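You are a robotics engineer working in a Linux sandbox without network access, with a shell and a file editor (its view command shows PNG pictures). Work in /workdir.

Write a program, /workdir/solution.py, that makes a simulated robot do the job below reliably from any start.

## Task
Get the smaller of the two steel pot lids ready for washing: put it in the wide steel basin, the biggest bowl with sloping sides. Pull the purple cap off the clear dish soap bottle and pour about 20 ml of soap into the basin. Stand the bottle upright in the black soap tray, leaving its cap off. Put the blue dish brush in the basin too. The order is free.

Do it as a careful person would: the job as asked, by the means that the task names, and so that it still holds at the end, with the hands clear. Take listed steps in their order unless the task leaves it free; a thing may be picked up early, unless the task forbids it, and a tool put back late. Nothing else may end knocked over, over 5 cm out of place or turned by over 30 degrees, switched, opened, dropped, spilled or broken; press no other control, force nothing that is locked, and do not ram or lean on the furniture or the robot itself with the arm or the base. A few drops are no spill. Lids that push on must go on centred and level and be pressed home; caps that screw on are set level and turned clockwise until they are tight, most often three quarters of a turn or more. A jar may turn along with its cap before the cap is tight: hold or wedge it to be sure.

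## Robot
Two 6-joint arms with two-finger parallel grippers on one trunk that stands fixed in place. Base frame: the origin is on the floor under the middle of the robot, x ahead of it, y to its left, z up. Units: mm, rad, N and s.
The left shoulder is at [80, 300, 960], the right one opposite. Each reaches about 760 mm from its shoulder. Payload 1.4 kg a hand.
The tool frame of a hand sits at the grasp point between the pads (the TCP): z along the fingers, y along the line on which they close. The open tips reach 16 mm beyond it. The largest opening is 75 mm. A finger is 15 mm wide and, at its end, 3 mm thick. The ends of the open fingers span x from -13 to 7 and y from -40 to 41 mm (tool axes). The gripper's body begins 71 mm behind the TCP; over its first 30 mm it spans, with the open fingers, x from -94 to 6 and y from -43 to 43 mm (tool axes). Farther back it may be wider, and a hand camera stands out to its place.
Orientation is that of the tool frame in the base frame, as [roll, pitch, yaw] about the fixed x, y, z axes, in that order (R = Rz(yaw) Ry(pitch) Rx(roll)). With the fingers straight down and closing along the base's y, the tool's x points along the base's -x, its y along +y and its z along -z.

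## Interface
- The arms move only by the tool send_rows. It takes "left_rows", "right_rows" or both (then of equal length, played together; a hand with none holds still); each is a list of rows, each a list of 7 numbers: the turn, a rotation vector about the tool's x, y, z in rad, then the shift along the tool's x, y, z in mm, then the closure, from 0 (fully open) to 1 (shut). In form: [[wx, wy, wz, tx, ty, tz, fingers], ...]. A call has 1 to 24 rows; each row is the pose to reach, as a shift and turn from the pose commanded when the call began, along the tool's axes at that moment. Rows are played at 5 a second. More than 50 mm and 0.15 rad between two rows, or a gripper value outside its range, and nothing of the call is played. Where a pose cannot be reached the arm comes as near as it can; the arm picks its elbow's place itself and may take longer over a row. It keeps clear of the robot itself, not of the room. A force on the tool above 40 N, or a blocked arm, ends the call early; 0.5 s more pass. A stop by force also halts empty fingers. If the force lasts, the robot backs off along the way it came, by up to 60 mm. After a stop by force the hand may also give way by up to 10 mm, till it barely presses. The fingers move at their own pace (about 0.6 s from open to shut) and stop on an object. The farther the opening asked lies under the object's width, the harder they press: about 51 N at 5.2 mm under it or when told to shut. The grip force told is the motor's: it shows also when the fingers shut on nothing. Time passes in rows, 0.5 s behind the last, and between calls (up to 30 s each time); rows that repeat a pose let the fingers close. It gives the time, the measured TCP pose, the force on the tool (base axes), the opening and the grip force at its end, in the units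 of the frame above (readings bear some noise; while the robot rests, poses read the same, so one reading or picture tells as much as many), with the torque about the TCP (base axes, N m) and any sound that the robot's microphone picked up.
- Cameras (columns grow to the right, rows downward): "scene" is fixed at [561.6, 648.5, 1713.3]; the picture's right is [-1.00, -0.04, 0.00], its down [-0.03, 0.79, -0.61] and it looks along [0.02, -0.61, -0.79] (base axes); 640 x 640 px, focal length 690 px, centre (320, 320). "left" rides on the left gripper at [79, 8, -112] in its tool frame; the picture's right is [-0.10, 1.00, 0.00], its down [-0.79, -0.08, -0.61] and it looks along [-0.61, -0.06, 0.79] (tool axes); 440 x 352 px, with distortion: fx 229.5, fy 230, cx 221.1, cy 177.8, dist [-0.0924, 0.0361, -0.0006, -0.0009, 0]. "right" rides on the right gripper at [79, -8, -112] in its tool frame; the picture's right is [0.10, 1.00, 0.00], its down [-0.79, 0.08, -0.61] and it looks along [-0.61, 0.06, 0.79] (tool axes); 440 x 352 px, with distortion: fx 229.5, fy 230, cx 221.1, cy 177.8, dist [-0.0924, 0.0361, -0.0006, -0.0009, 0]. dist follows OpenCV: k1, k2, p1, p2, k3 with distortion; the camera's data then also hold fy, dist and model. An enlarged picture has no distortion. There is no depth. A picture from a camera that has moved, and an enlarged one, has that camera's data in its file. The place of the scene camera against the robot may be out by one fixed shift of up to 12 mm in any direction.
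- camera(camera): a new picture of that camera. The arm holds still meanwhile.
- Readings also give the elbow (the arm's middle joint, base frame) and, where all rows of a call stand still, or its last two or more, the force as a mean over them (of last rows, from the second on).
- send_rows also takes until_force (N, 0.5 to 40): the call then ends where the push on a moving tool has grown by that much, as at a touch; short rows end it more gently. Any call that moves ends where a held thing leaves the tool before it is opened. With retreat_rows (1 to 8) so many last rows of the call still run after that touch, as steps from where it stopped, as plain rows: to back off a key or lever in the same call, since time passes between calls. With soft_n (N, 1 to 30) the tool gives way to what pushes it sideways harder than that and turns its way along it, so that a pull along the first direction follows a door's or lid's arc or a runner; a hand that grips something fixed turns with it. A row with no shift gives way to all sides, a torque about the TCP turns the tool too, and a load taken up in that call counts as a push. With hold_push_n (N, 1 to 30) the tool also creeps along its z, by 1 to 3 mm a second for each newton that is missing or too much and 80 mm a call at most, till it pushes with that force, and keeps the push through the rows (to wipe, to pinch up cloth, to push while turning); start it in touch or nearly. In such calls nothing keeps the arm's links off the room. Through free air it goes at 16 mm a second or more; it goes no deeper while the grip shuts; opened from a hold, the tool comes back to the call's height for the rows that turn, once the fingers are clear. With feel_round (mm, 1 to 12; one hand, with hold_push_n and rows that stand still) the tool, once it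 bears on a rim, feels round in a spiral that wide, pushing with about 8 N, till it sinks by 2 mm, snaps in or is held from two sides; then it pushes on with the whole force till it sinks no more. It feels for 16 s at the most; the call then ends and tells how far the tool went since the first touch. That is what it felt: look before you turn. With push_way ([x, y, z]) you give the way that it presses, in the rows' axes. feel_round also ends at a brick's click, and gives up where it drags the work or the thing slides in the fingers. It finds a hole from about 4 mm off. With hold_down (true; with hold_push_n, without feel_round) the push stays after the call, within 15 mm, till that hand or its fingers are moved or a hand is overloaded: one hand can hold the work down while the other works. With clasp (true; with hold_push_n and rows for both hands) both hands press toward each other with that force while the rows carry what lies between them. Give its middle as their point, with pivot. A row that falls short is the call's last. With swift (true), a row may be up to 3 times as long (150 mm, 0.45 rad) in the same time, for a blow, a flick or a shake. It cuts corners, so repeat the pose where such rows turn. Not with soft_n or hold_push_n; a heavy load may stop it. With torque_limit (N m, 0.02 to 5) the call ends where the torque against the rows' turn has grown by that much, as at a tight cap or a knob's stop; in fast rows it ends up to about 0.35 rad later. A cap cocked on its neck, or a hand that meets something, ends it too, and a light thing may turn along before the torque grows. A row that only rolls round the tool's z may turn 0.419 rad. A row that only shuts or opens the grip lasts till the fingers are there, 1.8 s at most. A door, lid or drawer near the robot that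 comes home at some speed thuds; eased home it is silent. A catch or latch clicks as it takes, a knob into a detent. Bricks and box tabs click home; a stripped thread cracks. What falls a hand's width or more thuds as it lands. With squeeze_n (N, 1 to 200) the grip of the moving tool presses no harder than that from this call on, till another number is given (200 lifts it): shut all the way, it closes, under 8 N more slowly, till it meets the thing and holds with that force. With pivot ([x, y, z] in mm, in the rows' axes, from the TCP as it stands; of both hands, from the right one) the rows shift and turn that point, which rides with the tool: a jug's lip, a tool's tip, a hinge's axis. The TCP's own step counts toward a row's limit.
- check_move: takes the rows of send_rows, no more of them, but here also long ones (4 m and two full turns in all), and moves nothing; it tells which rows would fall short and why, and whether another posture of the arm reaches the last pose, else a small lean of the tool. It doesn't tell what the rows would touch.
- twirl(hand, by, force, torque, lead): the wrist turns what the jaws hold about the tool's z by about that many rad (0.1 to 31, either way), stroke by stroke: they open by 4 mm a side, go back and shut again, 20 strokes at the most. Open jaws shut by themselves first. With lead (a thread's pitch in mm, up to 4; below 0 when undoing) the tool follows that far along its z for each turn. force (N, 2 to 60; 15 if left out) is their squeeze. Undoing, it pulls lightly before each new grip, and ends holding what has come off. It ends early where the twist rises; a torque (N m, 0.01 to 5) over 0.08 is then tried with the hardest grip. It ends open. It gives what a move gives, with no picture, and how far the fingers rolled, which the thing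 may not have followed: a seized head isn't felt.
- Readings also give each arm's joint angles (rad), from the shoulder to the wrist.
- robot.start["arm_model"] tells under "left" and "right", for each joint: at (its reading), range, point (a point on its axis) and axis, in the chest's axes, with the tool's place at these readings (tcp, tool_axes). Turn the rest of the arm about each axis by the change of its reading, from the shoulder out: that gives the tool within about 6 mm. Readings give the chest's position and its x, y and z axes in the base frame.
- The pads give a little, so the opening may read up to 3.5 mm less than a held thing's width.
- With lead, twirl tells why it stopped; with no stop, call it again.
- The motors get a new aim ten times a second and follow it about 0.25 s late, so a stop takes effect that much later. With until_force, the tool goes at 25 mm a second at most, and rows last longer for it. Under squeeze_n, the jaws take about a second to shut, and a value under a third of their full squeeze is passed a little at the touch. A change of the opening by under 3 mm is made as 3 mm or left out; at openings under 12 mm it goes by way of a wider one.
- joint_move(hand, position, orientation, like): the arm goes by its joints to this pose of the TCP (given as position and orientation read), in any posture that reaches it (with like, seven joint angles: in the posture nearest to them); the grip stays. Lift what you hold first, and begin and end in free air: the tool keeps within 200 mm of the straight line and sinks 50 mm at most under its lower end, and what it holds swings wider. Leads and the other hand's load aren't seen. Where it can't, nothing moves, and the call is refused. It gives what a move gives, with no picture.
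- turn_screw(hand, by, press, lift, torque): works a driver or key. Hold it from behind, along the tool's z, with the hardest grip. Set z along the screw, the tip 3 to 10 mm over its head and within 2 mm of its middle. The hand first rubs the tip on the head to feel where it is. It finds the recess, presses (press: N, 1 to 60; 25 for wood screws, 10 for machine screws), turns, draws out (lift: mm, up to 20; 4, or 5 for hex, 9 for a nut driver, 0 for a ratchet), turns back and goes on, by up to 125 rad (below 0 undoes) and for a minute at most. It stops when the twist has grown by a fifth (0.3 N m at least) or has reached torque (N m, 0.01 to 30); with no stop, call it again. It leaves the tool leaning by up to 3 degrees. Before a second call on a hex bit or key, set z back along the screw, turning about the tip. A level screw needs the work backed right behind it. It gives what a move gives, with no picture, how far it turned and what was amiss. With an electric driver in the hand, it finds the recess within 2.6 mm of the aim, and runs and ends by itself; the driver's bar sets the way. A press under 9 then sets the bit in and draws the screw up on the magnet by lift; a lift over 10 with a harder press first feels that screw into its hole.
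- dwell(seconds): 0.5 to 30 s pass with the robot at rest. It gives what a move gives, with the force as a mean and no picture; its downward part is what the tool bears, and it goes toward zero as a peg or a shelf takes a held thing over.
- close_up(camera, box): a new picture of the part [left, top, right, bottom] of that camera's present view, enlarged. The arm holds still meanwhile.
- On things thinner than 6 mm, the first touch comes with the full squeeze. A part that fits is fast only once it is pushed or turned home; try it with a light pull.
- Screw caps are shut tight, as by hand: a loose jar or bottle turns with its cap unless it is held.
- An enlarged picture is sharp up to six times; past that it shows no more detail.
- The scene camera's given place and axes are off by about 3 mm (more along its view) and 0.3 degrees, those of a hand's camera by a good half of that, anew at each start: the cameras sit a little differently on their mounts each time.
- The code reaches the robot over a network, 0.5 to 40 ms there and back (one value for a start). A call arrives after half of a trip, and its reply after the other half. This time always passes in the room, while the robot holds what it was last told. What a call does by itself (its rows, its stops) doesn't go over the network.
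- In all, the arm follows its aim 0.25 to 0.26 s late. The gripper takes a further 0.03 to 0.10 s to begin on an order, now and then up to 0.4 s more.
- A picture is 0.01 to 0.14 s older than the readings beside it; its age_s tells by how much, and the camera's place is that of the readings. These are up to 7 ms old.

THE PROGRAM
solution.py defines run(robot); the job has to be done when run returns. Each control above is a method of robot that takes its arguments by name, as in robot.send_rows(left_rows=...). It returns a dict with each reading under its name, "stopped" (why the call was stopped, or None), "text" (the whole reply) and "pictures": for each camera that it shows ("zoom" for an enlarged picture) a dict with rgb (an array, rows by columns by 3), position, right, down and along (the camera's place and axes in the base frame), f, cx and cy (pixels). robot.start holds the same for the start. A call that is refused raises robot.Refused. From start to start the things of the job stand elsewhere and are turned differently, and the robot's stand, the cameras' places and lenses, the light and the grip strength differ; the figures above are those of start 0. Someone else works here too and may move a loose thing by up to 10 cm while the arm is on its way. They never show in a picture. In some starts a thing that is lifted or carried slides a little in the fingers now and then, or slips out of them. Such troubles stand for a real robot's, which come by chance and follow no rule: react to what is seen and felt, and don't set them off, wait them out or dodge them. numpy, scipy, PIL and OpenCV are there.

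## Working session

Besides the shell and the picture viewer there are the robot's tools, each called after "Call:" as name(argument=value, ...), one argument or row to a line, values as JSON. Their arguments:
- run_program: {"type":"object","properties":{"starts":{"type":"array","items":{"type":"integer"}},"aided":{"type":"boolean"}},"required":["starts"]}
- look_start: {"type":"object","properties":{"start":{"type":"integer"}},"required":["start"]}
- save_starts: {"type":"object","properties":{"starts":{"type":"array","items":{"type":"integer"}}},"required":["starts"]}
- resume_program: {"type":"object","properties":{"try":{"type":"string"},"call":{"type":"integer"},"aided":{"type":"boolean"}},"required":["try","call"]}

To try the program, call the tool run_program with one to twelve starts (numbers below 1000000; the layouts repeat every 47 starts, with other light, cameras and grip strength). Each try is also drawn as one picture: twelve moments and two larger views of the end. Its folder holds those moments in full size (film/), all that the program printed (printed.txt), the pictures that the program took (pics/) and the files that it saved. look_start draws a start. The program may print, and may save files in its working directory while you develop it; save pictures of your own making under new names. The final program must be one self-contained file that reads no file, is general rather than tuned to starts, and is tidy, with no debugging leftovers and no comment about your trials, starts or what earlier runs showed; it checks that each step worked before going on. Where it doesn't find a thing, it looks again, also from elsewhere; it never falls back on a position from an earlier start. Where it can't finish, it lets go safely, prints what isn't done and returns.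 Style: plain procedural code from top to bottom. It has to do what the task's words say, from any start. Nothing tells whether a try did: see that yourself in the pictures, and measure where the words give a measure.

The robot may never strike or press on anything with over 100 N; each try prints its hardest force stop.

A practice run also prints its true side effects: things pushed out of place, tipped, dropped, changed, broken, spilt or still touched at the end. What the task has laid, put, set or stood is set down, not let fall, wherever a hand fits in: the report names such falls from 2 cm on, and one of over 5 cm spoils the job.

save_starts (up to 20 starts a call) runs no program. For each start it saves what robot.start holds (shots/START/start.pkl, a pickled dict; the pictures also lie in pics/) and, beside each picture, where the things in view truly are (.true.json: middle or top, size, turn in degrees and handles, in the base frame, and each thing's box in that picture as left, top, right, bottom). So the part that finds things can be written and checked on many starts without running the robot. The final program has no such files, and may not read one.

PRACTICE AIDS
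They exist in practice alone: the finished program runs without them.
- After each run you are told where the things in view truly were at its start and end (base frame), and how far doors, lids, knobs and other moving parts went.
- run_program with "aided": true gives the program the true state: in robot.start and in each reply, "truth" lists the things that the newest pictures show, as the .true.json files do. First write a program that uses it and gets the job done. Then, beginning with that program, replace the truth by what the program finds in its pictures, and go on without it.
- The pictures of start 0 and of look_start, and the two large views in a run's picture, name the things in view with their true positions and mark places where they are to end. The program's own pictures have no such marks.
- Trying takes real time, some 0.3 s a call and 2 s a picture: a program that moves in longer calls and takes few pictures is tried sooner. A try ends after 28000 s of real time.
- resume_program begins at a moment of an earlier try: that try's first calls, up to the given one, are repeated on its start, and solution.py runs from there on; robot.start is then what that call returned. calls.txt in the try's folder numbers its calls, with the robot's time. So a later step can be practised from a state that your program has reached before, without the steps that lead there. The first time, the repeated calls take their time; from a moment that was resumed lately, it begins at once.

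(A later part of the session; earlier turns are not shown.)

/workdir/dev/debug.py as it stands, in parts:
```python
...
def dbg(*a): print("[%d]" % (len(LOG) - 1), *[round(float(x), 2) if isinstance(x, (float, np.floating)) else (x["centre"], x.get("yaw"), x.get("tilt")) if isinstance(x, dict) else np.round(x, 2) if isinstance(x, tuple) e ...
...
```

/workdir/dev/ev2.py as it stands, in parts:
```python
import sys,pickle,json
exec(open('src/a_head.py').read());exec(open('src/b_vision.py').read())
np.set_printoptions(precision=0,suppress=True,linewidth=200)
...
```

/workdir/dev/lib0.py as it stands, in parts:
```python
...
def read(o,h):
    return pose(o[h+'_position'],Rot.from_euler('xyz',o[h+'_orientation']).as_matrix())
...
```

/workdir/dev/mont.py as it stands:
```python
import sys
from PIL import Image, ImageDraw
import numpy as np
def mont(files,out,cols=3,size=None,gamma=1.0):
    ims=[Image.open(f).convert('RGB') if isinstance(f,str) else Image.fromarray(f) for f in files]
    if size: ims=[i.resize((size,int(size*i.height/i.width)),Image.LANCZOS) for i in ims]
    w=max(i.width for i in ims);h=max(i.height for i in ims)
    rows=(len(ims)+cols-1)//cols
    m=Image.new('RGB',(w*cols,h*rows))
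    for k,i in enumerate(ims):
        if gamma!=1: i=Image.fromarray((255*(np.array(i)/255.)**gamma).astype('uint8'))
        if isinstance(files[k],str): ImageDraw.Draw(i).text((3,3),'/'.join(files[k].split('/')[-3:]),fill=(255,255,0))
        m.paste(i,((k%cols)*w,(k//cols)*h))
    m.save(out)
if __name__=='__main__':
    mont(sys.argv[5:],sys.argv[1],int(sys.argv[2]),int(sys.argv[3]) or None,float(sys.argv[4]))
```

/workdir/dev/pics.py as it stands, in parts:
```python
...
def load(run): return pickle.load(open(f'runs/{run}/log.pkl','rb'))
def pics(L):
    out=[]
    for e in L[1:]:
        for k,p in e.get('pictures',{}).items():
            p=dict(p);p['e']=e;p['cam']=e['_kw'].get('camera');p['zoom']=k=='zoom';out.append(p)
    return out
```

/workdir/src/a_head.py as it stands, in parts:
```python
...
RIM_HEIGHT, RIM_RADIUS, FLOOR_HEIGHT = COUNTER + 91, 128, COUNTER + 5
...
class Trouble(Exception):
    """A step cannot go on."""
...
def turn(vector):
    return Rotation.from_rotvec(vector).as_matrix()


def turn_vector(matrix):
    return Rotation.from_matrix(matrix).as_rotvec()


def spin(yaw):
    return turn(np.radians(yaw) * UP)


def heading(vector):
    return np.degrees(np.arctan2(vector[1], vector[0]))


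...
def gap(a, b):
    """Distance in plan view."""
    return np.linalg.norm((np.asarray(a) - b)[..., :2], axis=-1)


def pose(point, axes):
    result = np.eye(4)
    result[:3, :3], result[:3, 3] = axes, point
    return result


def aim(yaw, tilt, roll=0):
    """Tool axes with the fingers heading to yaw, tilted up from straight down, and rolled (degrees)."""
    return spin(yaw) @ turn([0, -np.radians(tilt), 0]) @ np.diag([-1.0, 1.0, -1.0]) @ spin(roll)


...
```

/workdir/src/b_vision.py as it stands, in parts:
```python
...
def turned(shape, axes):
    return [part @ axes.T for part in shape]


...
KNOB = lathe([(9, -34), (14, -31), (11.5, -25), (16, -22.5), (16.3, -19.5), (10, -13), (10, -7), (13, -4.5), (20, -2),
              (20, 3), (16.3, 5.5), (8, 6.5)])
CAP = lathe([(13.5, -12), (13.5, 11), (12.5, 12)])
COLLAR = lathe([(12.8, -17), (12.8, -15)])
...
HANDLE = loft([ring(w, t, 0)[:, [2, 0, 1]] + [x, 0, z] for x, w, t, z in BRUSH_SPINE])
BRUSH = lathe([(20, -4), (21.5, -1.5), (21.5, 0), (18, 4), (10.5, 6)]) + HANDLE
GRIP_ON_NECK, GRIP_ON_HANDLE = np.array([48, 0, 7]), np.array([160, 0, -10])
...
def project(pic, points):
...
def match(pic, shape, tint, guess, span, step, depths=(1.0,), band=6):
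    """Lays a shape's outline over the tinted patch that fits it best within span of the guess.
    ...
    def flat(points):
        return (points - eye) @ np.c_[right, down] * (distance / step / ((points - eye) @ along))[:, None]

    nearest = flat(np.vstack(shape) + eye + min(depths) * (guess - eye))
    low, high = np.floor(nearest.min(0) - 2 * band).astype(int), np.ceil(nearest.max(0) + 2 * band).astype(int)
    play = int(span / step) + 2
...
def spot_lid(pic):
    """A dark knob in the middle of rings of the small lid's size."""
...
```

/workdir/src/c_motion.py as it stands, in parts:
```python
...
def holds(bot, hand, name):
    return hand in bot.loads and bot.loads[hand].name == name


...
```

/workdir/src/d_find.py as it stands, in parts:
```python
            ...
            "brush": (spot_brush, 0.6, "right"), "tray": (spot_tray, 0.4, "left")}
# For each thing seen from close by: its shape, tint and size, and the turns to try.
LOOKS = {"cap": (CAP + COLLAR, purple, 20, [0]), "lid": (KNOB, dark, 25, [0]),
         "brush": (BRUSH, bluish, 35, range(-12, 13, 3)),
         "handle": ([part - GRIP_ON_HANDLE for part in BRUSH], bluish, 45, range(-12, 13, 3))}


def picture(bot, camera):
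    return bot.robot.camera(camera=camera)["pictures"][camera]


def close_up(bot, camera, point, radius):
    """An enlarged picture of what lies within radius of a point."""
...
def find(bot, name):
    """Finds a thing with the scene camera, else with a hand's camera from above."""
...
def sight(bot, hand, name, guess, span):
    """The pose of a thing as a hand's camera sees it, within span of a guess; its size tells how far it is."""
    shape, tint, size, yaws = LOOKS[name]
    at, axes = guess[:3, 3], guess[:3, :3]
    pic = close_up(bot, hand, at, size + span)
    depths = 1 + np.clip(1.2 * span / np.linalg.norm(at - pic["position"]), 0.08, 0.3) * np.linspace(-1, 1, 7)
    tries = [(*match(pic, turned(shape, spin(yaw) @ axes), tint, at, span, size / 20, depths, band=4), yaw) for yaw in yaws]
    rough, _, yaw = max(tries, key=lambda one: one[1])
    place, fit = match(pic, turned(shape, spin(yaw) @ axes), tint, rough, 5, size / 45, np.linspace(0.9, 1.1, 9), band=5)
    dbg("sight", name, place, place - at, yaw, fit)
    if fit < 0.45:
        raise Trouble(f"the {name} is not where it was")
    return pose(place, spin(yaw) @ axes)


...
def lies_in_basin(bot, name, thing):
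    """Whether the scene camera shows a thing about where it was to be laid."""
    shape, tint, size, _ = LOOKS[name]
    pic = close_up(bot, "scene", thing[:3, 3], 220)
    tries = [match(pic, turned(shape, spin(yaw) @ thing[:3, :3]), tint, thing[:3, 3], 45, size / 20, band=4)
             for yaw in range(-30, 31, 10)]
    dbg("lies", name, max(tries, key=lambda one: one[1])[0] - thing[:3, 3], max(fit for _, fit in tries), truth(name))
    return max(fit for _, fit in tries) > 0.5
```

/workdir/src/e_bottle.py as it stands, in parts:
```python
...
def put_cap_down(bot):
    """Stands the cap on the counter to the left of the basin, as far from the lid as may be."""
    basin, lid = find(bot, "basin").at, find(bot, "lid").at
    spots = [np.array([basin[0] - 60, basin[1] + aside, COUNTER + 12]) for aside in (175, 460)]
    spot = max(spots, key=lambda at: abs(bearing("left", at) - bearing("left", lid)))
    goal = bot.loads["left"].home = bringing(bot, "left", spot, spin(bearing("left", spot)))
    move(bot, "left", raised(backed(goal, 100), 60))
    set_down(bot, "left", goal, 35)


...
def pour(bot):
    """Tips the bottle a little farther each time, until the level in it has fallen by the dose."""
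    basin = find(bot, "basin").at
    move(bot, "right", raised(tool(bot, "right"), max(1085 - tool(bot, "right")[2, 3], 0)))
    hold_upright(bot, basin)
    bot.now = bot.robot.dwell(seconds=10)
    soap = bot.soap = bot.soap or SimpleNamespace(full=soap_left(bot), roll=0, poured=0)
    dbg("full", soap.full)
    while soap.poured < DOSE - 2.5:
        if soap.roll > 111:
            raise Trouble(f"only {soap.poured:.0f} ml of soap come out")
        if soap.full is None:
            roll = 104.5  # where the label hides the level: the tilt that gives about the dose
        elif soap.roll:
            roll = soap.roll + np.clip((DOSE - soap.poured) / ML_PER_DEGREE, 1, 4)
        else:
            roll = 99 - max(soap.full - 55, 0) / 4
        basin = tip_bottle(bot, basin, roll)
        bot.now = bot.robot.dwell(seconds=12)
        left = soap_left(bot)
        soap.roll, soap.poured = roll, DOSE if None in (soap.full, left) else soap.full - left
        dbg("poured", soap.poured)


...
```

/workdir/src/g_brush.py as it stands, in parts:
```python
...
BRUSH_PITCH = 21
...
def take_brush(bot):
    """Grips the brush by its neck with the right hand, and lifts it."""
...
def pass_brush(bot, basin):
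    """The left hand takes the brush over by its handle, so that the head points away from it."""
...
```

```bash
cd /workdir && cat src/f_lid.py src/g_brush.py src/h_run.py dev/debug.py dev/mk.sh
```

```text
# ---------------------------------------------------------------- the lid

KNOB_IN_HAND = np.array([-4, 0, 4])
TIPS_ON_DOME = holding(np.array([-62, 0, -38]), aim(0, 45), np.array([7, 0, 16]))
FLATTEST = 60  # with the fingers any flatter on the knob, the hand's camera would touch the counter


def lid_in_basin(basin):
    """The knob's pose in the basin: a little short of the middle, so that the hand's camera stays outside the rim."""
    ahead = spin(bearing("left", basin))
    return pose(np.r_[basin[:2], FLOOR_HEIGHT + 62] - ahead @ [10, 0, 0], ahead @ turn([0, np.radians(7), 0]))


def drag_lid(bot, knob):
    """Draws the lid nearer with the fingertips on the foot of its dome."""
    knob = home_in(bot, "left", "lid", knob, raised(TIPS_ON_DOME, 30), (100, 45, 5))
    touch = reachable("left", knob @ TIPS_ON_DOME, 5)
    dbg("drag tilt", tilt_of(touch))
    if tilt_of(touch) > FLATTEST - 3:
        raise Trouble("the lid is beyond the left arm's reach")
    open_to(bot, "left", 0)
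    reach(bot, "left", reachable("left", raised(touch, 18), 2), 4, 12)
    lower(bot, "left", touch[2, 3] - 30)
    dbg("touch", tilt_of(tool(bot, "left")), tool(bot, "left")[:3, 3] - touch[:3, 3], truth("lid", bot))
    shift(bot, "left", -100 * knob[:3, 0], 4.5)
    dbg("drag", tilt_of(tool(bot, "left")), tool(bot, "left")[:3, 3] - touch[:3, 3], truth("lid", bot))
    shift(bot, "left", 60 * UP, 15)
    park(bot, "left")


def take_lid(bot, basin):
    """Grips the lid by its knob with the left hand, and lifts it."""
    for _ in range(4):
        open_to(bot, "left", 75)
        seen = find(bot, "lid").at
        knob = pose(seen, spin(bearing("left", seen)))
        if slack("left", knob @ holding(np.zeros(3), aim(0, FLATTEST - 4), KNOB_IN_HAND)) > 12:
            break
        drag_lid(bot, knob)
    else:
        raise Trouble("the lid does not come nearer")
    tilt = min(max(tilt_of(reachable("left", knob @ holding(np.zeros(3), aim(0, 45), KNOB_IN_HAND))) + 3,
                   tilt_of(reachable("left", lid_in_basin(basin) @ pose(np.zeros(3), aim(0, 47)))) + 6), FLATTEST)
    grip = holding(np.zeros(3), aim(0, tilt), KNOB_IN_HAND)
    knob = home_in(bot, "left", "lid", knob, grip, (120, 70))
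    if gap(knob[:3, 3], seen) > 40:
        raise Trouble("the lid has been moved")
    knob = home_in(bot, "left", "lid", knob, grip, (30, 0))
    grasp(bot, "left", "lid", knob, 33, 43)
    bot.offset["left"] = np.clip(knob[:3, 3] - seen, -12, 12)
    lift(bot, "left", -30 * knob[:3, 0], 125)


def lay_in_basin(bot, basin, laid, above):
    """Sets down what the left hand holds at the pose that laid gives for the basin's place, and checks that it is there."""
    load = bot.loads["left"]
    for _ in range(3):
        thing = laid(basin)
        level = spin(heading(thing[:3, 0]))
        reach(bot, "left", bringing(bot, "left", thing[:3, 3] + bot.offset["left"] + [-10, 0, 110], level), 7, 25)
        before, basin = basin, check_basin(bot, basin)
        if gap(before, basin) < 8:
            break
    load.home = pose(thing[:3, 3] + bot.offset["left"], thing[:3, :3]) @ load.grip
    set_down(bot, "left", load.home, above)
    if not lies_in_basin(bot, load.name, thing):
        raise Trouble(f"the {load.name} is not to be seen in the basin")


def lid_to_basin(bot):
    basin = find(bot, "basin").at
    if not holds(bot, "left", "lid"):
        take_lid(bot, basin)
    lay_in_basin(bot, basin, lid_in_basin, 18)


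# ---------------------------------------------------------------- the brush

BRUSH_IN_HAND = np.array([-4, 0, 1])
BRUSH_PITCH = 21


def brush_in_basin(basin):
    """The head lies on the far side of the lid, and the handle passes the knob and rests on the near rim."""
    yaw = bearing("left", basin)
    return pose(np.r_[basin[:2], FLOOR_HEIGHT + 38] + spin(yaw) @ [48, 28, 0],
                spin(yaw + 180) @ turn([0, -np.radians(BRUSH_PITCH), 0]))


def take_brush(bot):
    """Grips the brush by its neck with the right hand, and lifts it."""
    seen = find(bot, "brush")
    brush = pose(seen.at, spin(seen.yaw))
    yaw = 180 * (abs(wrap(seen.yaw)) > 90)
    tilt = tilt_of(reachable("right", brush @ pose(GRIP_ON_NECK, aim(yaw, 43)))) + 2
    open_to(bot, "right", 62)
    brush = home_in(bot, "right", "brush", brush, holding(GRIP_ON_NECK, aim(yaw, tilt), BRUSH_IN_HAND), (130, 75, 35, 0))
    grasp(bot, "right", "brush", brush, 10, 28)
    lift(bot, "right", np.array([-45, 0, 0]), 145)


def pass_brush(bot, basin):
    """The left hand takes the brush over by its handle, so that the head points away from it."""
    over_rim = to_base(raised(brush_in_basin(basin), 28), GRIP_ON_HANDLE)
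    tilt = tilt_of(reachable("left", pose(over_rim, aim(bearing("left", basin), 35)))) + BRUSH_PITCH
    grip = holding(np.zeros(3), aim(180, min(tilt, 64)), BRUSH_IN_HAND)
    for place, yaw in (([470, -140, 1015], 45), ([430, -105, 995], 85), ([430, -105, 945], 90)):
        move(bot, "right", bringing(bot, "right", place, spin(yaw)), 25)
    open_to(bot, "left", 65)
    handle = home_in(bot, "left", "handle", held(bot, "right") @ pose(GRIP_ON_HANDLE, np.eye(3)), grip, (110, 70, 30))
    reach(bot, "left", handle @ grip, 3, 12)
    load = grasp(bot, "left", "brush", handle @ pose(-GRIP_ON_HANDLE, np.eye(3)), 17, 32)
    load.home = brush_in_basin(basin) @ load.grip
    open_to(bot, "right", 70)
    withdraw(bot, "right")
    shift(bot, "left", 65 * UP, 20)


def brush_to_basin(bot):
    basin = find(bot, "basin").at
    if not holds(bot, "left", "brush"):
        if not holds(bot, "right", "brush"):
            take_brush(bot)
        pass_brush(bot, basin)
    lay_in_basin(bot, basin, brush_in_basin, 28)


# ---------------------------------------------------------------- the job

def attempt(bot, step):
    """Runs a step, and after a mishap takes it up again. Returns whether it worked."""
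    for tries in range(5):
        try:
            if tries:
                recover(bot)
            step(bot)
            return True
        except (Trouble, bot.robot.Refused) as trouble:
            print(f"{step.__name__}: {trouble}")
            dbg("TROUBLE", step.__name__, trouble)
    return False


def let_go(bot):
    recover(bot)
    for hand in list(bot.loads):
        put_back(bot, hand)
    for hand in SIDE:
        park(bot, hand)


def run(robot):
    bot = SimpleNamespace(robot=robot, now=robot.start, closure={hand: 0.0 for hand in SIDE}, loads={}, soap=None,
                          offset={hand: np.zeros(3) for hand in SIDE})
    bot.first = {hand: tool(bot, hand) for hand in SIDE}
    attempt(bot, let_go)
    for steps in ([pull_cap, put_cap_down, pour, stand_bottle], [lid_to_basin], [brush_to_basin]):
        while steps and attempt(bot, steps[0]):
            steps.pop(0)
        if steps:
            print("Not done:", ", ".join(step.__name__.replace("_", " ") for step in steps))
            attempt(bot, let_go)


# ---- development only: records every call
import pickle, traceback, time as _time
np.set_printoptions(precision=1, suppress=True, linewidth=200)
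LOG = []
class Spy:
    def __init__(s, robot):
        s.r = robot; s.start = robot.start; s.Refused = robot.Refused; s.n = 0; s.now = robot.start
        if len(s.start.get('pictures', {})) < 3:
            s.start = dict(s.start); s.start.update({k: v for k, v in robot.dwell(seconds=0.5).items() if k != 'pictures'})
            s.start['pictures'] = {c: robot.camera(camera=c)['pictures'][c] for c in ('scene', 'left', 'right')}
            s.now = s.start
        LOG.append(dict(s.start, _call='start', _n=0))
    def __getattr__(s, name):
        def call(**kw):
            o = getattr(s.r, name)(**kw); s.n += 1
            if 'left_position' in o: s.now = o
            e = {k: v for k, v in s.now.items() if k not in ('pictures', 'text', 'truth')}
            e.update(o); e.update(_call=name, _kw=kw, _n=s.n, _from=[f.name for f in traceback.extract_stack()[:-1]][-5:])
            LOG.append(e)
            if o.get('stopped'): print('  [%d] STOP %s' % (s.n, o['stopped']))
            return o
        return call
_out = open("dbg.txt", "w")
def dbg(*a): print("[%d]" % (len(LOG) - 1), *[round(float(x), 2) if isinstance(x, (float, np.floating)) else (x["centre"], x.get("yaw"), x.get("tilt")) if isinstance(x, dict) else np.round(x, 2) if isinstance(x, tuple) else x for x in a], file=_out, flush=True)
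def truth(name, bot=None):
    name = {"lid": "small steel lid", "bottle": "dish soap bottle", "brush": "dish brush", "cap": "bottle cap", "basin": "steel basin"}.get(name, name)
    if bot is not None and 'truth' in LOG[0]: bot.robot.camera(camera="scene")
    for e in LOG[::-1]:
        for t in e.get('truth', []):
            if t['name'] == name: return t
_run = run
def run(robot):
    try: _run(Spy(robot))
    except Exception: print("FAILED", [f.name for f in traceback.extract_tb(__import__("sys").exc_info()[2])][2:], repr(__import__("sys").exc_info()[1]), traceback.extract_tb(__import__("sys").exc_info()[2])[-1].line)
    finally: pickle.dump(LOG, open('log.pkl', 'wb'))
#!/bin/sh
# development build with the recorder; extra files may override run()
cd /workdir; cat src/[a-h]_*.py "$@" dev/debug.py > solution.py; python3 -m py_compile solution.py
```

```bash
cd /workdir && ls runs/029_start0 && tail -15 runs/029_start0/calls.txt && cat runs/029_start0/printed.txt && tail -12 runs/029_start0/dbg.txt; cat dev/rep.py dev/calls.py dev/pics.py
```

```text
calls.txt
dbg.txt
film
film.png
pics
printed.txt
solution.py
207 321.7 s send_rows
208 322.8 s send_rows
209 323.9 s send_rows
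210 325.1 s send_rows
211 326.2 s send_rows
212 326.2 s camera
213 327.7 s send_rows
214 329.3 s send_rows
215 331.6 s send_rows
216 331.6 s close_up
217 331.8 s camera
218 331.9 s camera
219 334.1 s send_rows
220 337.2 s send_rows
221 337.3 s close_up
brush_to_basin: the brush is not to be seen in the basin
[186] sight handle [430.6  21.1 937.1] [  1.1 -36.3  -1.7] -3 0.77
[188] sight handle [430.4  23.  937.7] [-0.2  1.9  0.6] 0 0.74
[190] sight handle [429.6  20.4 939.7] [-0.8 -2.6  2.1] 3 0.71
[193] sight handle [434.4  24.7 944.8] [4.8 4.3 5. ] 0 0.62
[197] grasp brush 24.1
[204] check basin [0. 0. 0.] 0.68
[211] lower 44.77 [ 0.  15.3  3.8  4.   0.5  0.6]
[212] down brush ([665.0, 100.0, 939.0], -24.0, 21)
[216] lies brush [ 5.5  3.4 -1.2] 0.37 ([665.0, 106.0, 933.0], -20.0, 26)
[216] TROUBLE brush_to_basin the brush is not to be seen in the basin
[217] find basin [690.  60. 951.] 0 0.77
[218] find brush [757.9  58.4 885. ] -184.0 0.83
import sys,glob,re
for f in sorted(glob.glob(f'runs/{sys.argv[1]}*/dbg.txt')):
    print(f);print(''.join(l for l in open(f) if len(sys.argv)<3 or re.search(sys.argv[2],l)))
import sys;sys.path.insert(0,'dev')
from pics import *
import numpy as np
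exec(open('src/a_head.py').read())
np.set_printoptions(precision=0,suppress=True,linewidth=200)
L=load(sys.argv[1]);h=sys.argv[4]
for e in L[int(sys.argv[2]):int(sys.argv[3])]:
    R=Rotation.from_euler('xyz',e[h+'_orientation']).as_matrix();z=R[:,2]
    kw=e.get('_kw',{})
    print(e['_n'],'%.1f'%e['time_s'],e['_call'][:6],'/'.join(e.get('_from',[])[-4:-1]),[k[0]+str(len(v)) for k,v in kw.items() if k.endswith('_rows')],np.array(e[h+'_position']),'yaw %.0f tilt %.0f'%(heading(z),np.degrees(np.arccos(-z[2]))),'w',e[h+'_gripper_width'],'g',e[h+'_gripper_force'],'F',np.array(e[h+'_wrist_force']),(e.get('stopped') or '')[:60])
import pickle,sys,glob
sys.path.insert(0,'dev')
from mont import mont
def load(run): return pickle.load(open(f'runs/{run}/log.pkl','rb'))
def pics(L):
    out=[]
    for e in L[1:]:
        for k,p in e.get('pictures',{}).items():
            p=dict(p);p['e']=e;p['cam']=e['_kw'].get('camera');p['zoom']=k=='zoom';out.append(p)
    return out
```

```bash
cd /workdir && cat runs/029_start13/printed.txt; sed -n '/find brush/,$p' runs/029_start13/dbg.txt | head -50
```

```text
lid_to_basin: the lid is not where it was
brush_to_basin: the left hand does not get to its place
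brush_to_basin: the left hand does not get to its place
brush_to_basin: the left hand does not get to its place
brush_to_basin: the handle is not where it was
brush_to_basin: the left hand does not get to its place
Not done: brush to basin
[249] find brush [ 622.4 -186.5  885. ] 2.0 0.93
[252] sight brush [ 627.3 -176.9  884.5] [ 4.9  9.5 -0.5] -3 0.74
[254] sight brush [ 636.1 -178.6  881.1] [ 8.8 -1.6 -3.4] 3 0.77
[256] sight brush [ 633.2 -182.2  884.7] [-2.9 -3.6  3.7] 0 0.69
[259] sight brush [ 628.8 -182.7  888.4] [-4.4 -0.5  3.7] 3 0.66
[263] sight brush [ 629.3 -180.8  889. ] [0.5 1.9 0.6] 0 0.61
[265] grasp brush 16.3
[273] sight handle [434.7 -32.6 938.4] [  3.4 -89.3  -1.5] -3 0.57
[275] sight handle [ 429.5 -144.8 1020.8] [  -5.2 -112.2   82.4] 0 0.5
[279] short left 18.56
[280] sight handle [ 434.4 -127.6 1019.3] [ 4.9 17.3 -1.4] 0 0.49
[281] OUT OF REACH left [ 437.8  -62.  1046.7] 35.48 26.5
[282] OUT OF REACH left [ 437.8  -62.  1046.7] 35.48 26.5
[283] OUT OF REACH left [ 437.8  -62.  1046.7] 35.48 26.51
[284] OUT OF REACH left [ 437.8  -62.  1046.7] 35.48 26.41
[284] short left 26.41
[284] TROUBLE brush_to_basin the left hand does not get to its place
[288] find basin [734.  58. 951.] 0 0.83
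[294] sight handle [435.  -34.1 938.7] [  3.2 -88.9  -0.1] -3 0.57
[296] sight handle [ 430.3 -145.3 1019. ] [  -4.8 -111.2   80.4] -3 0.59
[300] short left 15.38
[301] sight handle [ 425.5 -155.6 1016.1] [ -4.8 -10.3  -2.9] -3 0.56
[302] OUT OF REACH left [ 435.3  -90.6 1043.2] 33.12 54.91
[303] OUT OF REACH left [ 435.3  -90.6 1043.2] 33.12 54.83
[304] OUT OF REACH left [ 435.3  -90.6 1043.2] 33.12 54.88
[305] OUT OF REACH left [ 435.3  -90.6 1043.2] 33.12 54.73
[305] short left 54.73
[305] TROUBLE brush_to_basin the left hand does not get to its place
[309] find basin [734.  58. 951.] 0 0.83
[315] sight handle [435.4 -35.3 939.2] [  2.9 -90.9  -0.5] -3 0.56
[317] sight handle [ 431.  -146.8 1020. ] [  -4.5 -111.5   80.8] 0 0.56
[321] short left 16.52
[322] sight handle [ 434.8 -137.9 1017.8] [ 3.8  9.  -2.2] 0 0.5
[323] OUT OF REACH left [ 437.6  -72.2 1044.9] 36.48 35.98
[324] OUT OF REACH left [ 437.6  -72.2 1044.9] 36.48 36.11
[325] OUT OF REACH left [ 437.6  -72.2 1044.9] 36.48 36.03
[326] OUT OF REACH left [ 437.6  -72.2 1044.9] 36.48 36.05
[326] short left 36.05
[326] TROUBLE brush_to_basin the left hand does not get to its place
[330] find basin [734.  58. 951.] 0 0.83
[336] sight handle [434.7 -48.1 939.2] [   2.6 -104.4    0.6] -3 0.55
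[338] sight handle [ 430.5 -153.8 1019.8] [  -4.2 -105.7   80.6] 0 0.54
[341] OUT OF REACH left [ 435.5  -52.1 1064.1] 34.75 24.3
[342] OUT OF REACH left [ 435.5  -52.1 1064.1] 34.75 24.17
[342] short left 24.17
[343] sight handle [ 532.5 -271.7 1075.7] [ 102.  -117.9   55.9] 12 0.28
[343] TROUBLE brush_to_basin the handle is not where it was
[347] find basin [734.  58. 951.] 0 0.83
[353] sight handle [434.9 -49.5 937.9] [   2.  -104.7   -0.1] -3 0.56
[355] sight handle [ 429.5 -160.6 1019.4] [  -5.4 -111.1   81.5] 0 0.53
```

```bash
cd /workdir && cat > /tmp/v.py <<'E'
import sys;sys.path.insert(0,'dev')
from pics import *
L=load('029_start13')
P=[p for p in pics(L) if p['e']['_n'] in (273,275,280,294)]
mont([p['rgb'] for p in P],'view/a.png',4,400)
E
python3 /tmp/v.py; python3 dev/calls.py 029_start13 265 282 left; python3 dev/calls.py 029_start13 265 275 right; ls runs/029_start0/pics | tail -8
```

```text
265 367.5 send_r brush_to_basin/take_brush/grasp ['r4'] [345. 321. 974.] yaw -0 tilt 40 w 66.2 g 0.0 F [ 2. -0.  1.] 
266 369.2 send_r take_brush/lift/move ['r6'] [345. 321. 974.] yaw -0 tilt 40 w 66.2 g 0.1 F [ 3. -1.  1.] 
267 370.9 send_r take_brush/lift/move ['r6'] [345. 321. 974.] yaw -0 tilt 40 w 66.2 g 0.1 F [ 1. -0.  1.] 
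268 373.3 send_r brush_to_basin/pass_brush/move ['r9'] [345. 321. 974.] yaw -0 tilt 40 w 66.2 g 0.0 F [ 3. -0.  1.] 
269 375.6 send_r brush_to_basin/pass_brush/move ['r9'] [345. 321. 974.] yaw -0 tilt 40 w 66.2 g 0.1 F [ 1. -0.  0.] 
270 376.7 send_r brush_to_basin/pass_brush/move ['r3'] [345. 321. 974.] yaw -0 tilt 40 w 66.2 g 0.0 F [ 3. -1. -0.] 
271 378.0 send_r brush_to_basin/pass_brush/open_to ['l4'] [344. 321. 974.] yaw -0 tilt 40 w 66.2 g 0.1 F [ 2. -0.  1.] 
272 381.8 send_r home_in/reach/move ['l15'] [427. 160. 984.] yaw -90 tilt 64 w 66.2 g 0.1 F [-8. -3. -1.] 
273 381.8 close_ pass_brush/home_in/sight [] [427. 160. 984.] yaw -90 tilt 64 w 66.2 g 0.1 F [-8. -3. -1.] 
274 383.1 send_r home_in/reach/move ['l3'] [438.  68. 985.] yaw -93 tilt 65 w 66.2 g 0.1 F [0. 1. 0.] 
275 383.1 close_ pass_brush/home_in/sight [] [438.  68. 985.] yaw -93 tilt 65 w 66.2 g 0.1 F [0. 1. 0.] 
276 384.8 send_r home_in/reach/move ['l5'] [ 441.  -25. 1048.] yaw -92 tilt 61 w 66.2 g 0.1 F [-10.   9.  -7.] 
277 385.7 send_r home_in/reach/move ['l1'] [ 441.  -28. 1049.] yaw -91 tilt 61 w 66.6 g 1.2 F [8. 6. 0.] 
278 386.5 send_r home_in/reach/move ['l1'] [ 442.  -32. 1050.] yaw -91 tilt 61 w 66.6 g 1.1 F [ 5.  8. -4.] 
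279 387.2 send_r home_in/reach/move ['l1'] [ 442.  -34. 1051.] yaw -91 tilt 62 w 66.6 g 1.6 F [-1. 12. -8.] 
280 387.2 close_ pass_brush/home_in/sight [] [ 442.  -34. 1051.] yaw -91 tilt 62 w 66.6 g 1.6 F [-1. 12. -8.] 
281 388.1 send_r home_in/reach/move ['l2'] [ 442.  -37. 1053.] yaw -91 tilt 62 w 66.6 g 2.3 F [ 6. 11. -6.] 
265 367.5 send_r brush_to_basin/take_brush/grasp ['r4'] [ 674. -179.  897.] yaw 5 tilt 45 w 16.3 g 53.8 F [ 1. -0. -0.] 
266 369.2 send_r take_brush/lift/move ['r6'] [ 663. -181.  946.] yaw 5 tilt 44 w 16.3 g 53.9 F [-1.  1. -3.] 
267 370.9 send_r take_brush/lift/move ['r6'] [ 628. -181. 1046.] yaw 5 tilt 46 w 16.3 g 54.2 F [13.  4.  4.] 
268 373.3 send_r brush_to_basin/pass_brush/move ['r9'] [ 506. -109. 1026.] yaw 44 tilt 46 w 16.3 g 54.1 F [6. 1. 2.] 
269 375.6 send_r brush_to_basin/pass_brush/move ['r9'] [ 434.  -63. 1007.] yaw 84 tilt 45 w 16.3 g 53.8 F [-0. -0. -2.] 
270 376.7 send_r brush_to_basin/pass_brush/move ['r3'] [434. -58. 958.] yaw 90 tilt 45 w 16.3 g 53.7 F [0. 0. 1.] 
271 378.0 send_r brush_to_basin/pass_brush/open_to ['l4'] [434. -58. 958.] yaw 90 tilt 45 w 16.3 g 53.5 F [-0. -0.  0.] 
272 381.8 send_r home_in/reach/move ['l15'] [434. -58. 958.] yaw 90 tilt 45 w 16.3 g 54.1 F [-0. -1.  1.] 
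273 381.8 close_ pass_brush/home_in/sight [] [434. -58. 958.] yaw 90 tilt 45 w 16.3 g 54.1 F [-0. -1.  1.] 
274 383.1 send_r home_in/reach/move ['l3'] [434. -58. 957.] yaw 90 tilt 45 w 16.3 g 54.0 F [0. 0. 0.] 
242_zoom.json
242_zoom.png
243_scene.json
243_scene.png
244_scene.json
244_scene.png
247_zoom.json
247_zoom.png
```

View /workdir/view/a.png

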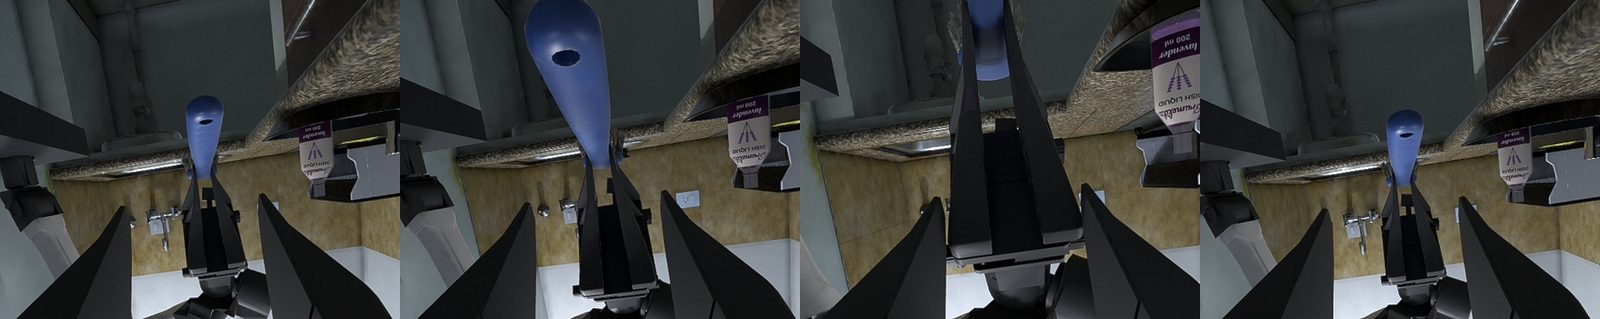

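```bash
cd /workdir && cat > /tmp/v.py <<'E'
import sys;sys.path.insert(0,'dev')
from pics import *
for f in 'ab': exec(open(__import__('glob').glob(f'src/{f}_*.py')[0]).read())
np.set_printoptions(precision=1,suppress=True,linewidth=200)
L=load('029_start13')
P={p['e']['_n']:p for p in pics(L)}
g=np.array([431.3,56.7,939.9])
ims=[]
for n in (273,275,294,296,315,317):
    pic=P[n]
    for name,sh in (('all',BRUSH),('handle',HANDLE),('tail',HANDLE[5:])):
      for tint in (bluish,):
        shape=[p-GRIP_ON_HANDLE for p in sh]
        res=[(*match(pic,turned(shape,spin(90+yaw)@turn([0,np.radians(pi),0])),tint,g,30,1.5,(1.0,),band=4),yaw,pi) for yaw in range(-12,13,3) for pi in (-8,-4,0,4,8)]
        b=max(res,key=lambda r:r[1]); b0=max((r for r in res if r[3]==0),key=lambda r:r[1]); b00=[r for r in res if r[3]==0 and r[2]==0][0]
        print(n,name,b[0]-g,round(b[1],2),b[2:],'|',b0[0]-g,round(b0[1],2),b0[2],'|',b00[0]-g,round(b00[1],2))
    im=pic['rgb'].copy()
    for part in turned([p-GRIP_ON_HANDLE for p in HANDLE],spin(90)):
        cv2.polylines(im,[cv2.convexHull(project(pic,part+g).astype(np.int32))],True,(255,255,0),1)
    ims.append(im)
mont(ims[:2],'view/a.png',2,440)
for e in L[262:275]:
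    for t in e.get('truth',[]):
        if t['name']=='dish brush': print(e['_n'],t)
E
python3 /tmp/v.py
```

```text
273 all [  4.5   0.9 -10.1] 0.82 (-3, 8) | [  5.    1.4 -15.6] 0.7 -3 | [  5.9   1.5 -15.9] 0.67
273 handle [  4.6   1.  -10.4] 0.81 (-3, 4) | [  4.6   1.4 -15.1] 0.74 -3 | [  5.9   1.4 -15.7] 0.7
273 tail [  4.3   1.  -10.9] 0.82 (-3, 4) | [  4.5   1.4 -15.3] 0.73 -3 | [  6.4   1.4 -15.4] 0.7
275 all [  4.7   1.  -11.9] 0.86 (-3, 8) | [  3.    1.9 -16.1] 0.71 -6 | [ 6.8 -0.5 -3.7] 0.34
275 handle [  4.7   1.  -11.9] 0.81 (-3, 8) | [  3.    1.8 -15.7] 0.69 -6 | [  5.3   1.8 -18.2] 0.37
275 tail [  5.    0.8 -10.6] 0.76 (-3, 8) | [  2.9   1.9 -16.1] 0.67 -6 | [  6.8   1.3 -15.8] 0.47
294 all [  4.7   0.6 -10.4] 0.85 (-3, 8) | [  5.5   1.  -16.7] 0.72 -3 | [  6.2   1.  -16.8] 0.7
294 handle [  4.9   0.7 -11.6] 0.8 (-3, 4) | [  5.1   1.  -16.3] 0.75 -3 | [  6.5   1.  -16.6] 0.72
294 tail [  4.8   0.7 -12. ] 0.83 (-3, 4) | [  5.    1.  -16.4] 0.75 -3 | [  6.8   1.  -17.2] 0.72
296 all [  6.6   0.8 -12.7] 0.8 (-3, 8) | [  5.9   1.2 -14.9] 0.71 -6 | [ 5.2 -0.5 -2.6] 0.28
296 handle [  6.6   0.8 -13.2] 0.78 (-3, 8) | [  6.1   1.1 -14.4] 0.73 -6 | [  6.1   2.9 -26.4] 0.3
296 tail [  6.2   0.8 -12.4] 0.73 (-6, 4) | [  6.    1.2 -14.8] 0.69 -6 | [  9.3   0.8 -16.2] 0.39
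315 all [  5.4   0.7 -10.2] 0.82 (-3, 8) | [  6.    1.1 -15.9] 0.73 -3 | [  6.9   1.1 -16.4] 0.66
315 handle [  5.4   0.8 -11. ] 0.8 (-3, 4) | [  5.5   1.1 -15.5] 0.74 -3 | [  7.2   1.1 -16.3] 0.71
315 tail [  5.4   0.8 -11.3] 0.81 (-3, 4) | [  5.6   1.1 -15.7] 0.74 -3 | [  7.5   1.1 -16.2] 0.73
317 all [  5.8   0.9 -11.8] 0.84 (-3, 8) | [  4.6   1.6 -15.2] 0.7 -6 | [  6.3   2.4 -22.3] 0.34
317 handle [  5.8   0.9 -11.8] 0.81 (-3, 8) | [  4.7   1.5 -14.8] 0.7 -6 | [  6.    2.3 -21.6] 0.38
317 tail [  6.3   0.9 -12.2] 0.75 (-3, 4) | [  6.3   1.3 -15.2] 0.67 -3 | [  7.9   1.2 -15.9] 0.49
262 {'name': 'dish brush', 'centre': [720.0, -180.0, 880.0], 'size': [250.0, 50.0, 39.0], 'yaw': -180.0, 'tilt': 0, 'foot_top_z': [860.0, 899.0], 'handles': [[785.0, -179.0, 873.0]]}
263 {'name': 'dish brush', 'centre': [720.0, -180.0, 880.0], 'size': [250.0, 50.0, 39.0], 'yaw': -180.0, 'tilt': 0, 'foot_top_z': [860.0, 899.0], 'handles': [[785.0, -179.0, 873.0]]}
264 {'name': 'dish brush', 'centre': [720.0, -175.0, 880.0], 'size': [250.0, 50.0, 39.0], 'yaw': -177.0, 'tilt': 1, 'foot_top_z': [860.0, 900.0], 'handles': [[785.0, -171.0, 873.0]]}
265 {'name': 'dish brush', 'centre': [720.0, -175.0, 880.0], 'size': [250.0, 50.0, 39.0], 'yaw': -177.0, 'tilt': 1, 'foot_top_z': [860.0, 900.0], 'handles': [[785.0, -171.0, 873.0]]}
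266 {'name': 'dish brush', 'centre': [709.0, -177.0, 928.0], 'size': [250.0, 50.0, 39.0], 'yaw': -177.0, 'tilt': 1, 'foot_top_z': [905.0, 951.0], 'handles': [[773.0, -173.0, 920.0]]}
267 {'name': 'dish brush', 'centre': [674.0, -177.0, 1029.0], 'size': [250.0, 50.0, 39.0], 'yaw': -177.0, 'tilt': 1, 'foot_top_z': [1008.0, 1049.0], 'handles': [[739.0, -173.0, 1023.0]]}
268 {'name': 'dish brush', 'centre': [540.0, -79.0, 1009.0], 'size': [250.0, 50.0, 39.0], 'yaw': -139.0, 'tilt': 1, 'foot_top_z': [988.0, 1029.0], 'handles': [[588.0, -35.0, 1002.0]]}
269 {'name': 'dish brush', 'centre': [439.0, -17.0, 988.0], 'size': [250.0, 50.0, 39.0], 'yaw': -97.0, 'tilt': 2, 'foot_top_z': [964.0, 1011.0], 'handles': [[447.0, 47.0, 979.0]]}
270 {'name': 'dish brush', 'centre': [434.0, -12.0, 939.0], 'size': [250.0, 50.0, 39.0], 'yaw': -92.0, 'tilt': 2, 'foot_top_z': [915.0, 962.0], 'handles': [[436.0, 53.0, 930.0]]}
271 {'name': 'dish brush', 'centre': [434.0, -12.0, 939.0], 'size': [250.0, 50.0, 39.0], 'yaw': -92.0, 'tilt': 2, 'foot_top_z': [915.0, 962.0], 'handles': [[436.0, 53.0, 930.0]]}
272 {'name': 'dish brush', 'centre': [434.0, -12.0, 938.0], 'size': [250.0, 50.0, 39.0], 'yaw': -92.0, 'tilt': 2, 'foot_top_z': [915.0, 962.0], 'handles': [[436.0, 53.0, 930.0]]}
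273 {'name': 'dish brush', 'centre': [434.0, -12.0, 938.0], 'size': [250.0, 50.0, 39.0], 'yaw': -92.0, 'tilt': 2, 'foot_top_z': [915.0, 962.0], 'handles': [[436.0, 53.0, 930.0]]}
274 {'name': 'dish brush', 'centre': [434.0, -12.0, 938.0], 'size': [250.0, 50.0, 39.0], 'yaw': -92.0, 'tilt': 2, 'foot_top_z': [915.0, 962.0], 'handles': [[436.0, 53.0, 930.0]]}
```

View /workdir/view/a.png

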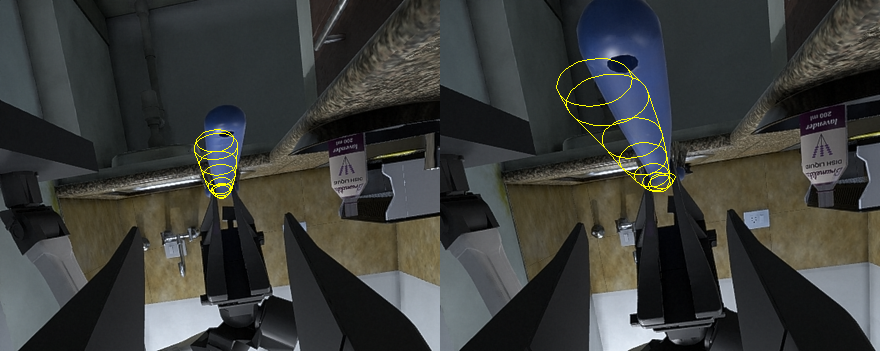

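```bash
cd /workdir && cp -r src src_old3 && python3 - <<'E'
import re
def sub(f,a,b):
    s=open(f).read(); assert s.count(a)==1,(f,a,s.count(a)); open(f,'w').write(s.replace(a,b))
sub('src/b_vision.py','''(distance / step / ((points - eye) @ along))[:, None]

    nearest = flat(np.vstack(shape) + eye + min(depths) * (guess - eye))
''','''(distance / step / np.maximum((points - eye) @ along, 20))[:, None]

    nearest = flat(np.vstack(shape) + eye + min(depths) * (guess - eye)).clip(-300, 300)
''')
sub('src/d_find.py','''# For each thing seen from close by: its shape, tint and size, and the turns to try.
LOOKS = {"cap": (CAP + COLLAR, purple, 20, [0]), "lid": (KNOB, dark, 25, [0]),
         "brush": (BRUSH, bluish, 35, range(-12, 13, 3)),
         "handle": ([part - GRIP_ON_HANDLE for part in BRUSH], bluish, 45, range(-12, 13, 3))}
''','''# For each thing seen from close by: its shape, tint and size, the yaws and pitches to try, and the distances to try.
NEAR_AND_FAR = np.linspace(-1, 1, 9)
LOOKS = {"cap": (CAP + COLLAR, purple, 20, [0], [0], NEAR_AND_FAR),
         "lid": (KNOB, dark, 25, [0], [0], NEAR_AND_FAR),
         "brush": (BRUSH, bluish, 35, range(-12, 13, 3), [0], NEAR_AND_FAR),
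         "handle": ([part - GRIP_ON_HANDLE for part in BRUSH], bluish, 45, range(-9, 10, 3), range(-8, 9, 4), np.zeros(1))}
''')
sub('src/d_find.py','''    shape, tint, size, yaws = LOOKS[name]
    at, axes = guess[:3, 3], guess[:3, :3]
    pic = close_up(bot, hand, at, size + span)
    depths = 1 + np.clip(1.2 * span / np.linalg.norm(at - pic["position"]), 0.08, 0.3) * np.linspace(-1, 1, 7)
    tries = [(*match(pic, turned(shape, spin(yaw) @ axes), tint, at, span, size / 20, depths, band=4), yaw) for yaw in yaws]
    rough, _, yaw = max(tries, key=lambda one: one[1])
    place, fit = match(pic, turned(shape, spin(yaw) @ axes), tint, rough, 5, size / 45, np.linspace(0.9, 1.1, 9), band=5)
    dbg("sight", name, place, place - at, yaw, fit)
    if fit < 0.45:
        raise Trouble(f"the {name} is not where it was")
    return pose(place, spin(yaw) @ axes)
''','''    shape, tint, size, yaws, pitches, farther = LOOKS[name]
    at = guess[:3, 3]
    pic = close_up(bot, hand, at, size + span)
    depths = 1 + np.clip(1.2 * span / np.linalg.norm(at - pic["position"]), 0.08, 0.3) * farther
    turns = [spin(yaw) @ guess[:3, :3] @ nod(pitch) for yaw in yaws for pitch in pitches]
    rough, _, axes = max(((*match(pic, turned(shape, axes), tint, at, span, size / 20, depths, band=4), axes)
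                          for axes in turns), key=lambda one: one[1])
    place, fit = match(pic, turned(shape, axes), tint, rough, 5, size / 45, 1 + 0.1 * farther, band=5)
    dbg("sight", name, place, place - at, np.degrees(turn_vector(guess[:3, :3].T @ axes))[1:], fit)
    if fit < 0.45:
        raise Trouble(f"the {name} is not where it was")
    return pose(place, axes)
''')
sub('src/a_head.py','''def heading(vector):''','''def nod(pitch):
    return turn([0, np.radians(pitch), 0])


def heading(vector):''')
sub('src/a_head.py','turn([0, -np.radians(tilt), 0])','nod(-tilt)')
sub('src/f_lid.py','turn([0, np.radians(7), 0])','nod(7)')
sub('src/g_brush.py','''spin(yaw) @ [48, 28, 0],
                spin(yaw + 180) @ turn([0, -np.radians(BRUSH_PITCH), 0]))''','''spin(yaw) @ [48, 28, 0], spin(yaw + 180) @ nod(-BRUSH_PITCH))''')
sub('src/d_find.py','''    shape, tint, size, _ = LOOKS[name]
''','''    shape, tint = {"lid": (KNOB, dark), "brush": (BRUSH, blue)}[name]
''')
sub('src/d_find.py','45, size / 20, band=4)\n             for yaw','45, 1.4, band=4)\n             for yaw')
sub('src/g_brush.py','''def take_brush(bot):
    """Grips the brush by its neck with the right hand, and lifts it."""
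    seen = find(bot, "brush")
''','''def take_brush(bot, seen):
    """Grips the brush by its neck with the right hand, and lifts it."""
''')
sub('src/g_brush.py','''    if not holds(bot, "left", "brush"):
        if not holds(bot, "right", "brush"):
            take_brush(bot)
        pass_brush(bot, basin)
''','''    if not bot.loads:
        seen = find(bot, "brush")
        if gap(seen.at, basin) < RIM_RADIUS:
            return
        take_brush(bot, seen)
    if "right" in bot.loads:
        pass_brush(bot, basin)
''')
sub('src/e_bottle.py','DOSE - 2.5','DOSE - 3.2')
sub('src/e_bottle.py','''    basin, lid = find(bot, "basin").at, find(bot, "lid").at
''','''    if "left" not in bot.loads:
        return
    basin, lid = find(bot, "basin").at, spot_lid(picture(bot, "scene")).at
''')
E
dev/mk.sh; cat > /tmp/v.py <<'E'
import sys,json;sys.path.insert(0,'dev')
for f in 'ab': exec(open(__import__('glob').glob(f'src/{f}_*.py')[0]).read())
from PIL import Image
j=json.load(open('runs/029_start0/pics/242_zoom.json'));print(j)
E
python3 /tmp/v.py; cat dev/ev2.py; python3 dev/ev2.py lid | tail -52 | cut -c1-90
```

```text
{'position': [561.6, 648.5, 1713.3], 'right': [-0.9992, -0.0394, 0.0], 'down': [-0.0313, 0.7935, -0.6078], 'along': [0.0239, -0.6073, -0.7941], 'f': 1456.7, 'cx': 558.7, 'cy': 285.1, 'age_s': 0.037}
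import sys,pickle,json
exec(open('src/a_head.py').read());exec(open('src/b_vision.py').read())
np.set_printoptions(precision=0,suppress=True,linewidth=200)
what=sys.argv[1];out=[]
for s in range(50):
    p=pickle.load(open(f'shots/{s}/start.pkl','rb'))['pictures']['scene']
    T={t['name']:t for t in json.load(open(f'shots/{s}/pics/000_scene.true.json'))['things']}
    if what=='lid': k=np.array(T['small steel lid']['centre'][:2]);f=spot_lid(p)
    if what=='brush': k=np.array(T['dish brush']['centre'][:2])-[100,0];f=spot_brush(p)
    if what=='basin': k=np.array(T['steel basin']['centre'][:2]);f=spot_basin(p)
    if what=='cap': k=np.array(T['bottle cap']['centre'][:2]);f=spot_cap(p)
    out.append('%d:%s y%.0f %.2f'%(s,f.at[:2]-k,f.yaw,f.fit))
print(' | '.join(out))
0:[-1. -2.] y0 0.69 | 1:[ 2. -1.] y0 0.69 | 2:[-1. -8.] y0 0.59 | 3:[  5. -12.] y0 0.55 | 
```

```bash
cd /workdir && for w in lid brush; do python3 dev/ev2.py $w | tr '|' '\n' | sort -k5 | awk '{print $NF, $0}' | sort -n | head -7 | cut -d' ' -f2- | tr '\n' '|'; echo; done
```

```text
 45:[ -43. -608.] y0 0.31 | 30:[ -80. -634.] y0 0.36 | 14:[ -6. -16.] y0 0.37 | 15:[-4. -5.] y0 0.42 | 16:[ -5. -17.] y0 0.43 | 23:[ 0. -6.] y0 0.44 | 11:[ 4. -5.] y0 0.50 |
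 14:[  7. -11.] y2 0.64 | 34:[  8. -15.] y2 0.65 | 18:[-2. -2.] y2 0.71 | 21:[ -4. -21.] y2 0.72 | 1:[ 10. -11.] y2 0.73 | 22:[ 15. -15.] y0 0.74 | 20:[-1. -8.] y2 0.75 |
```

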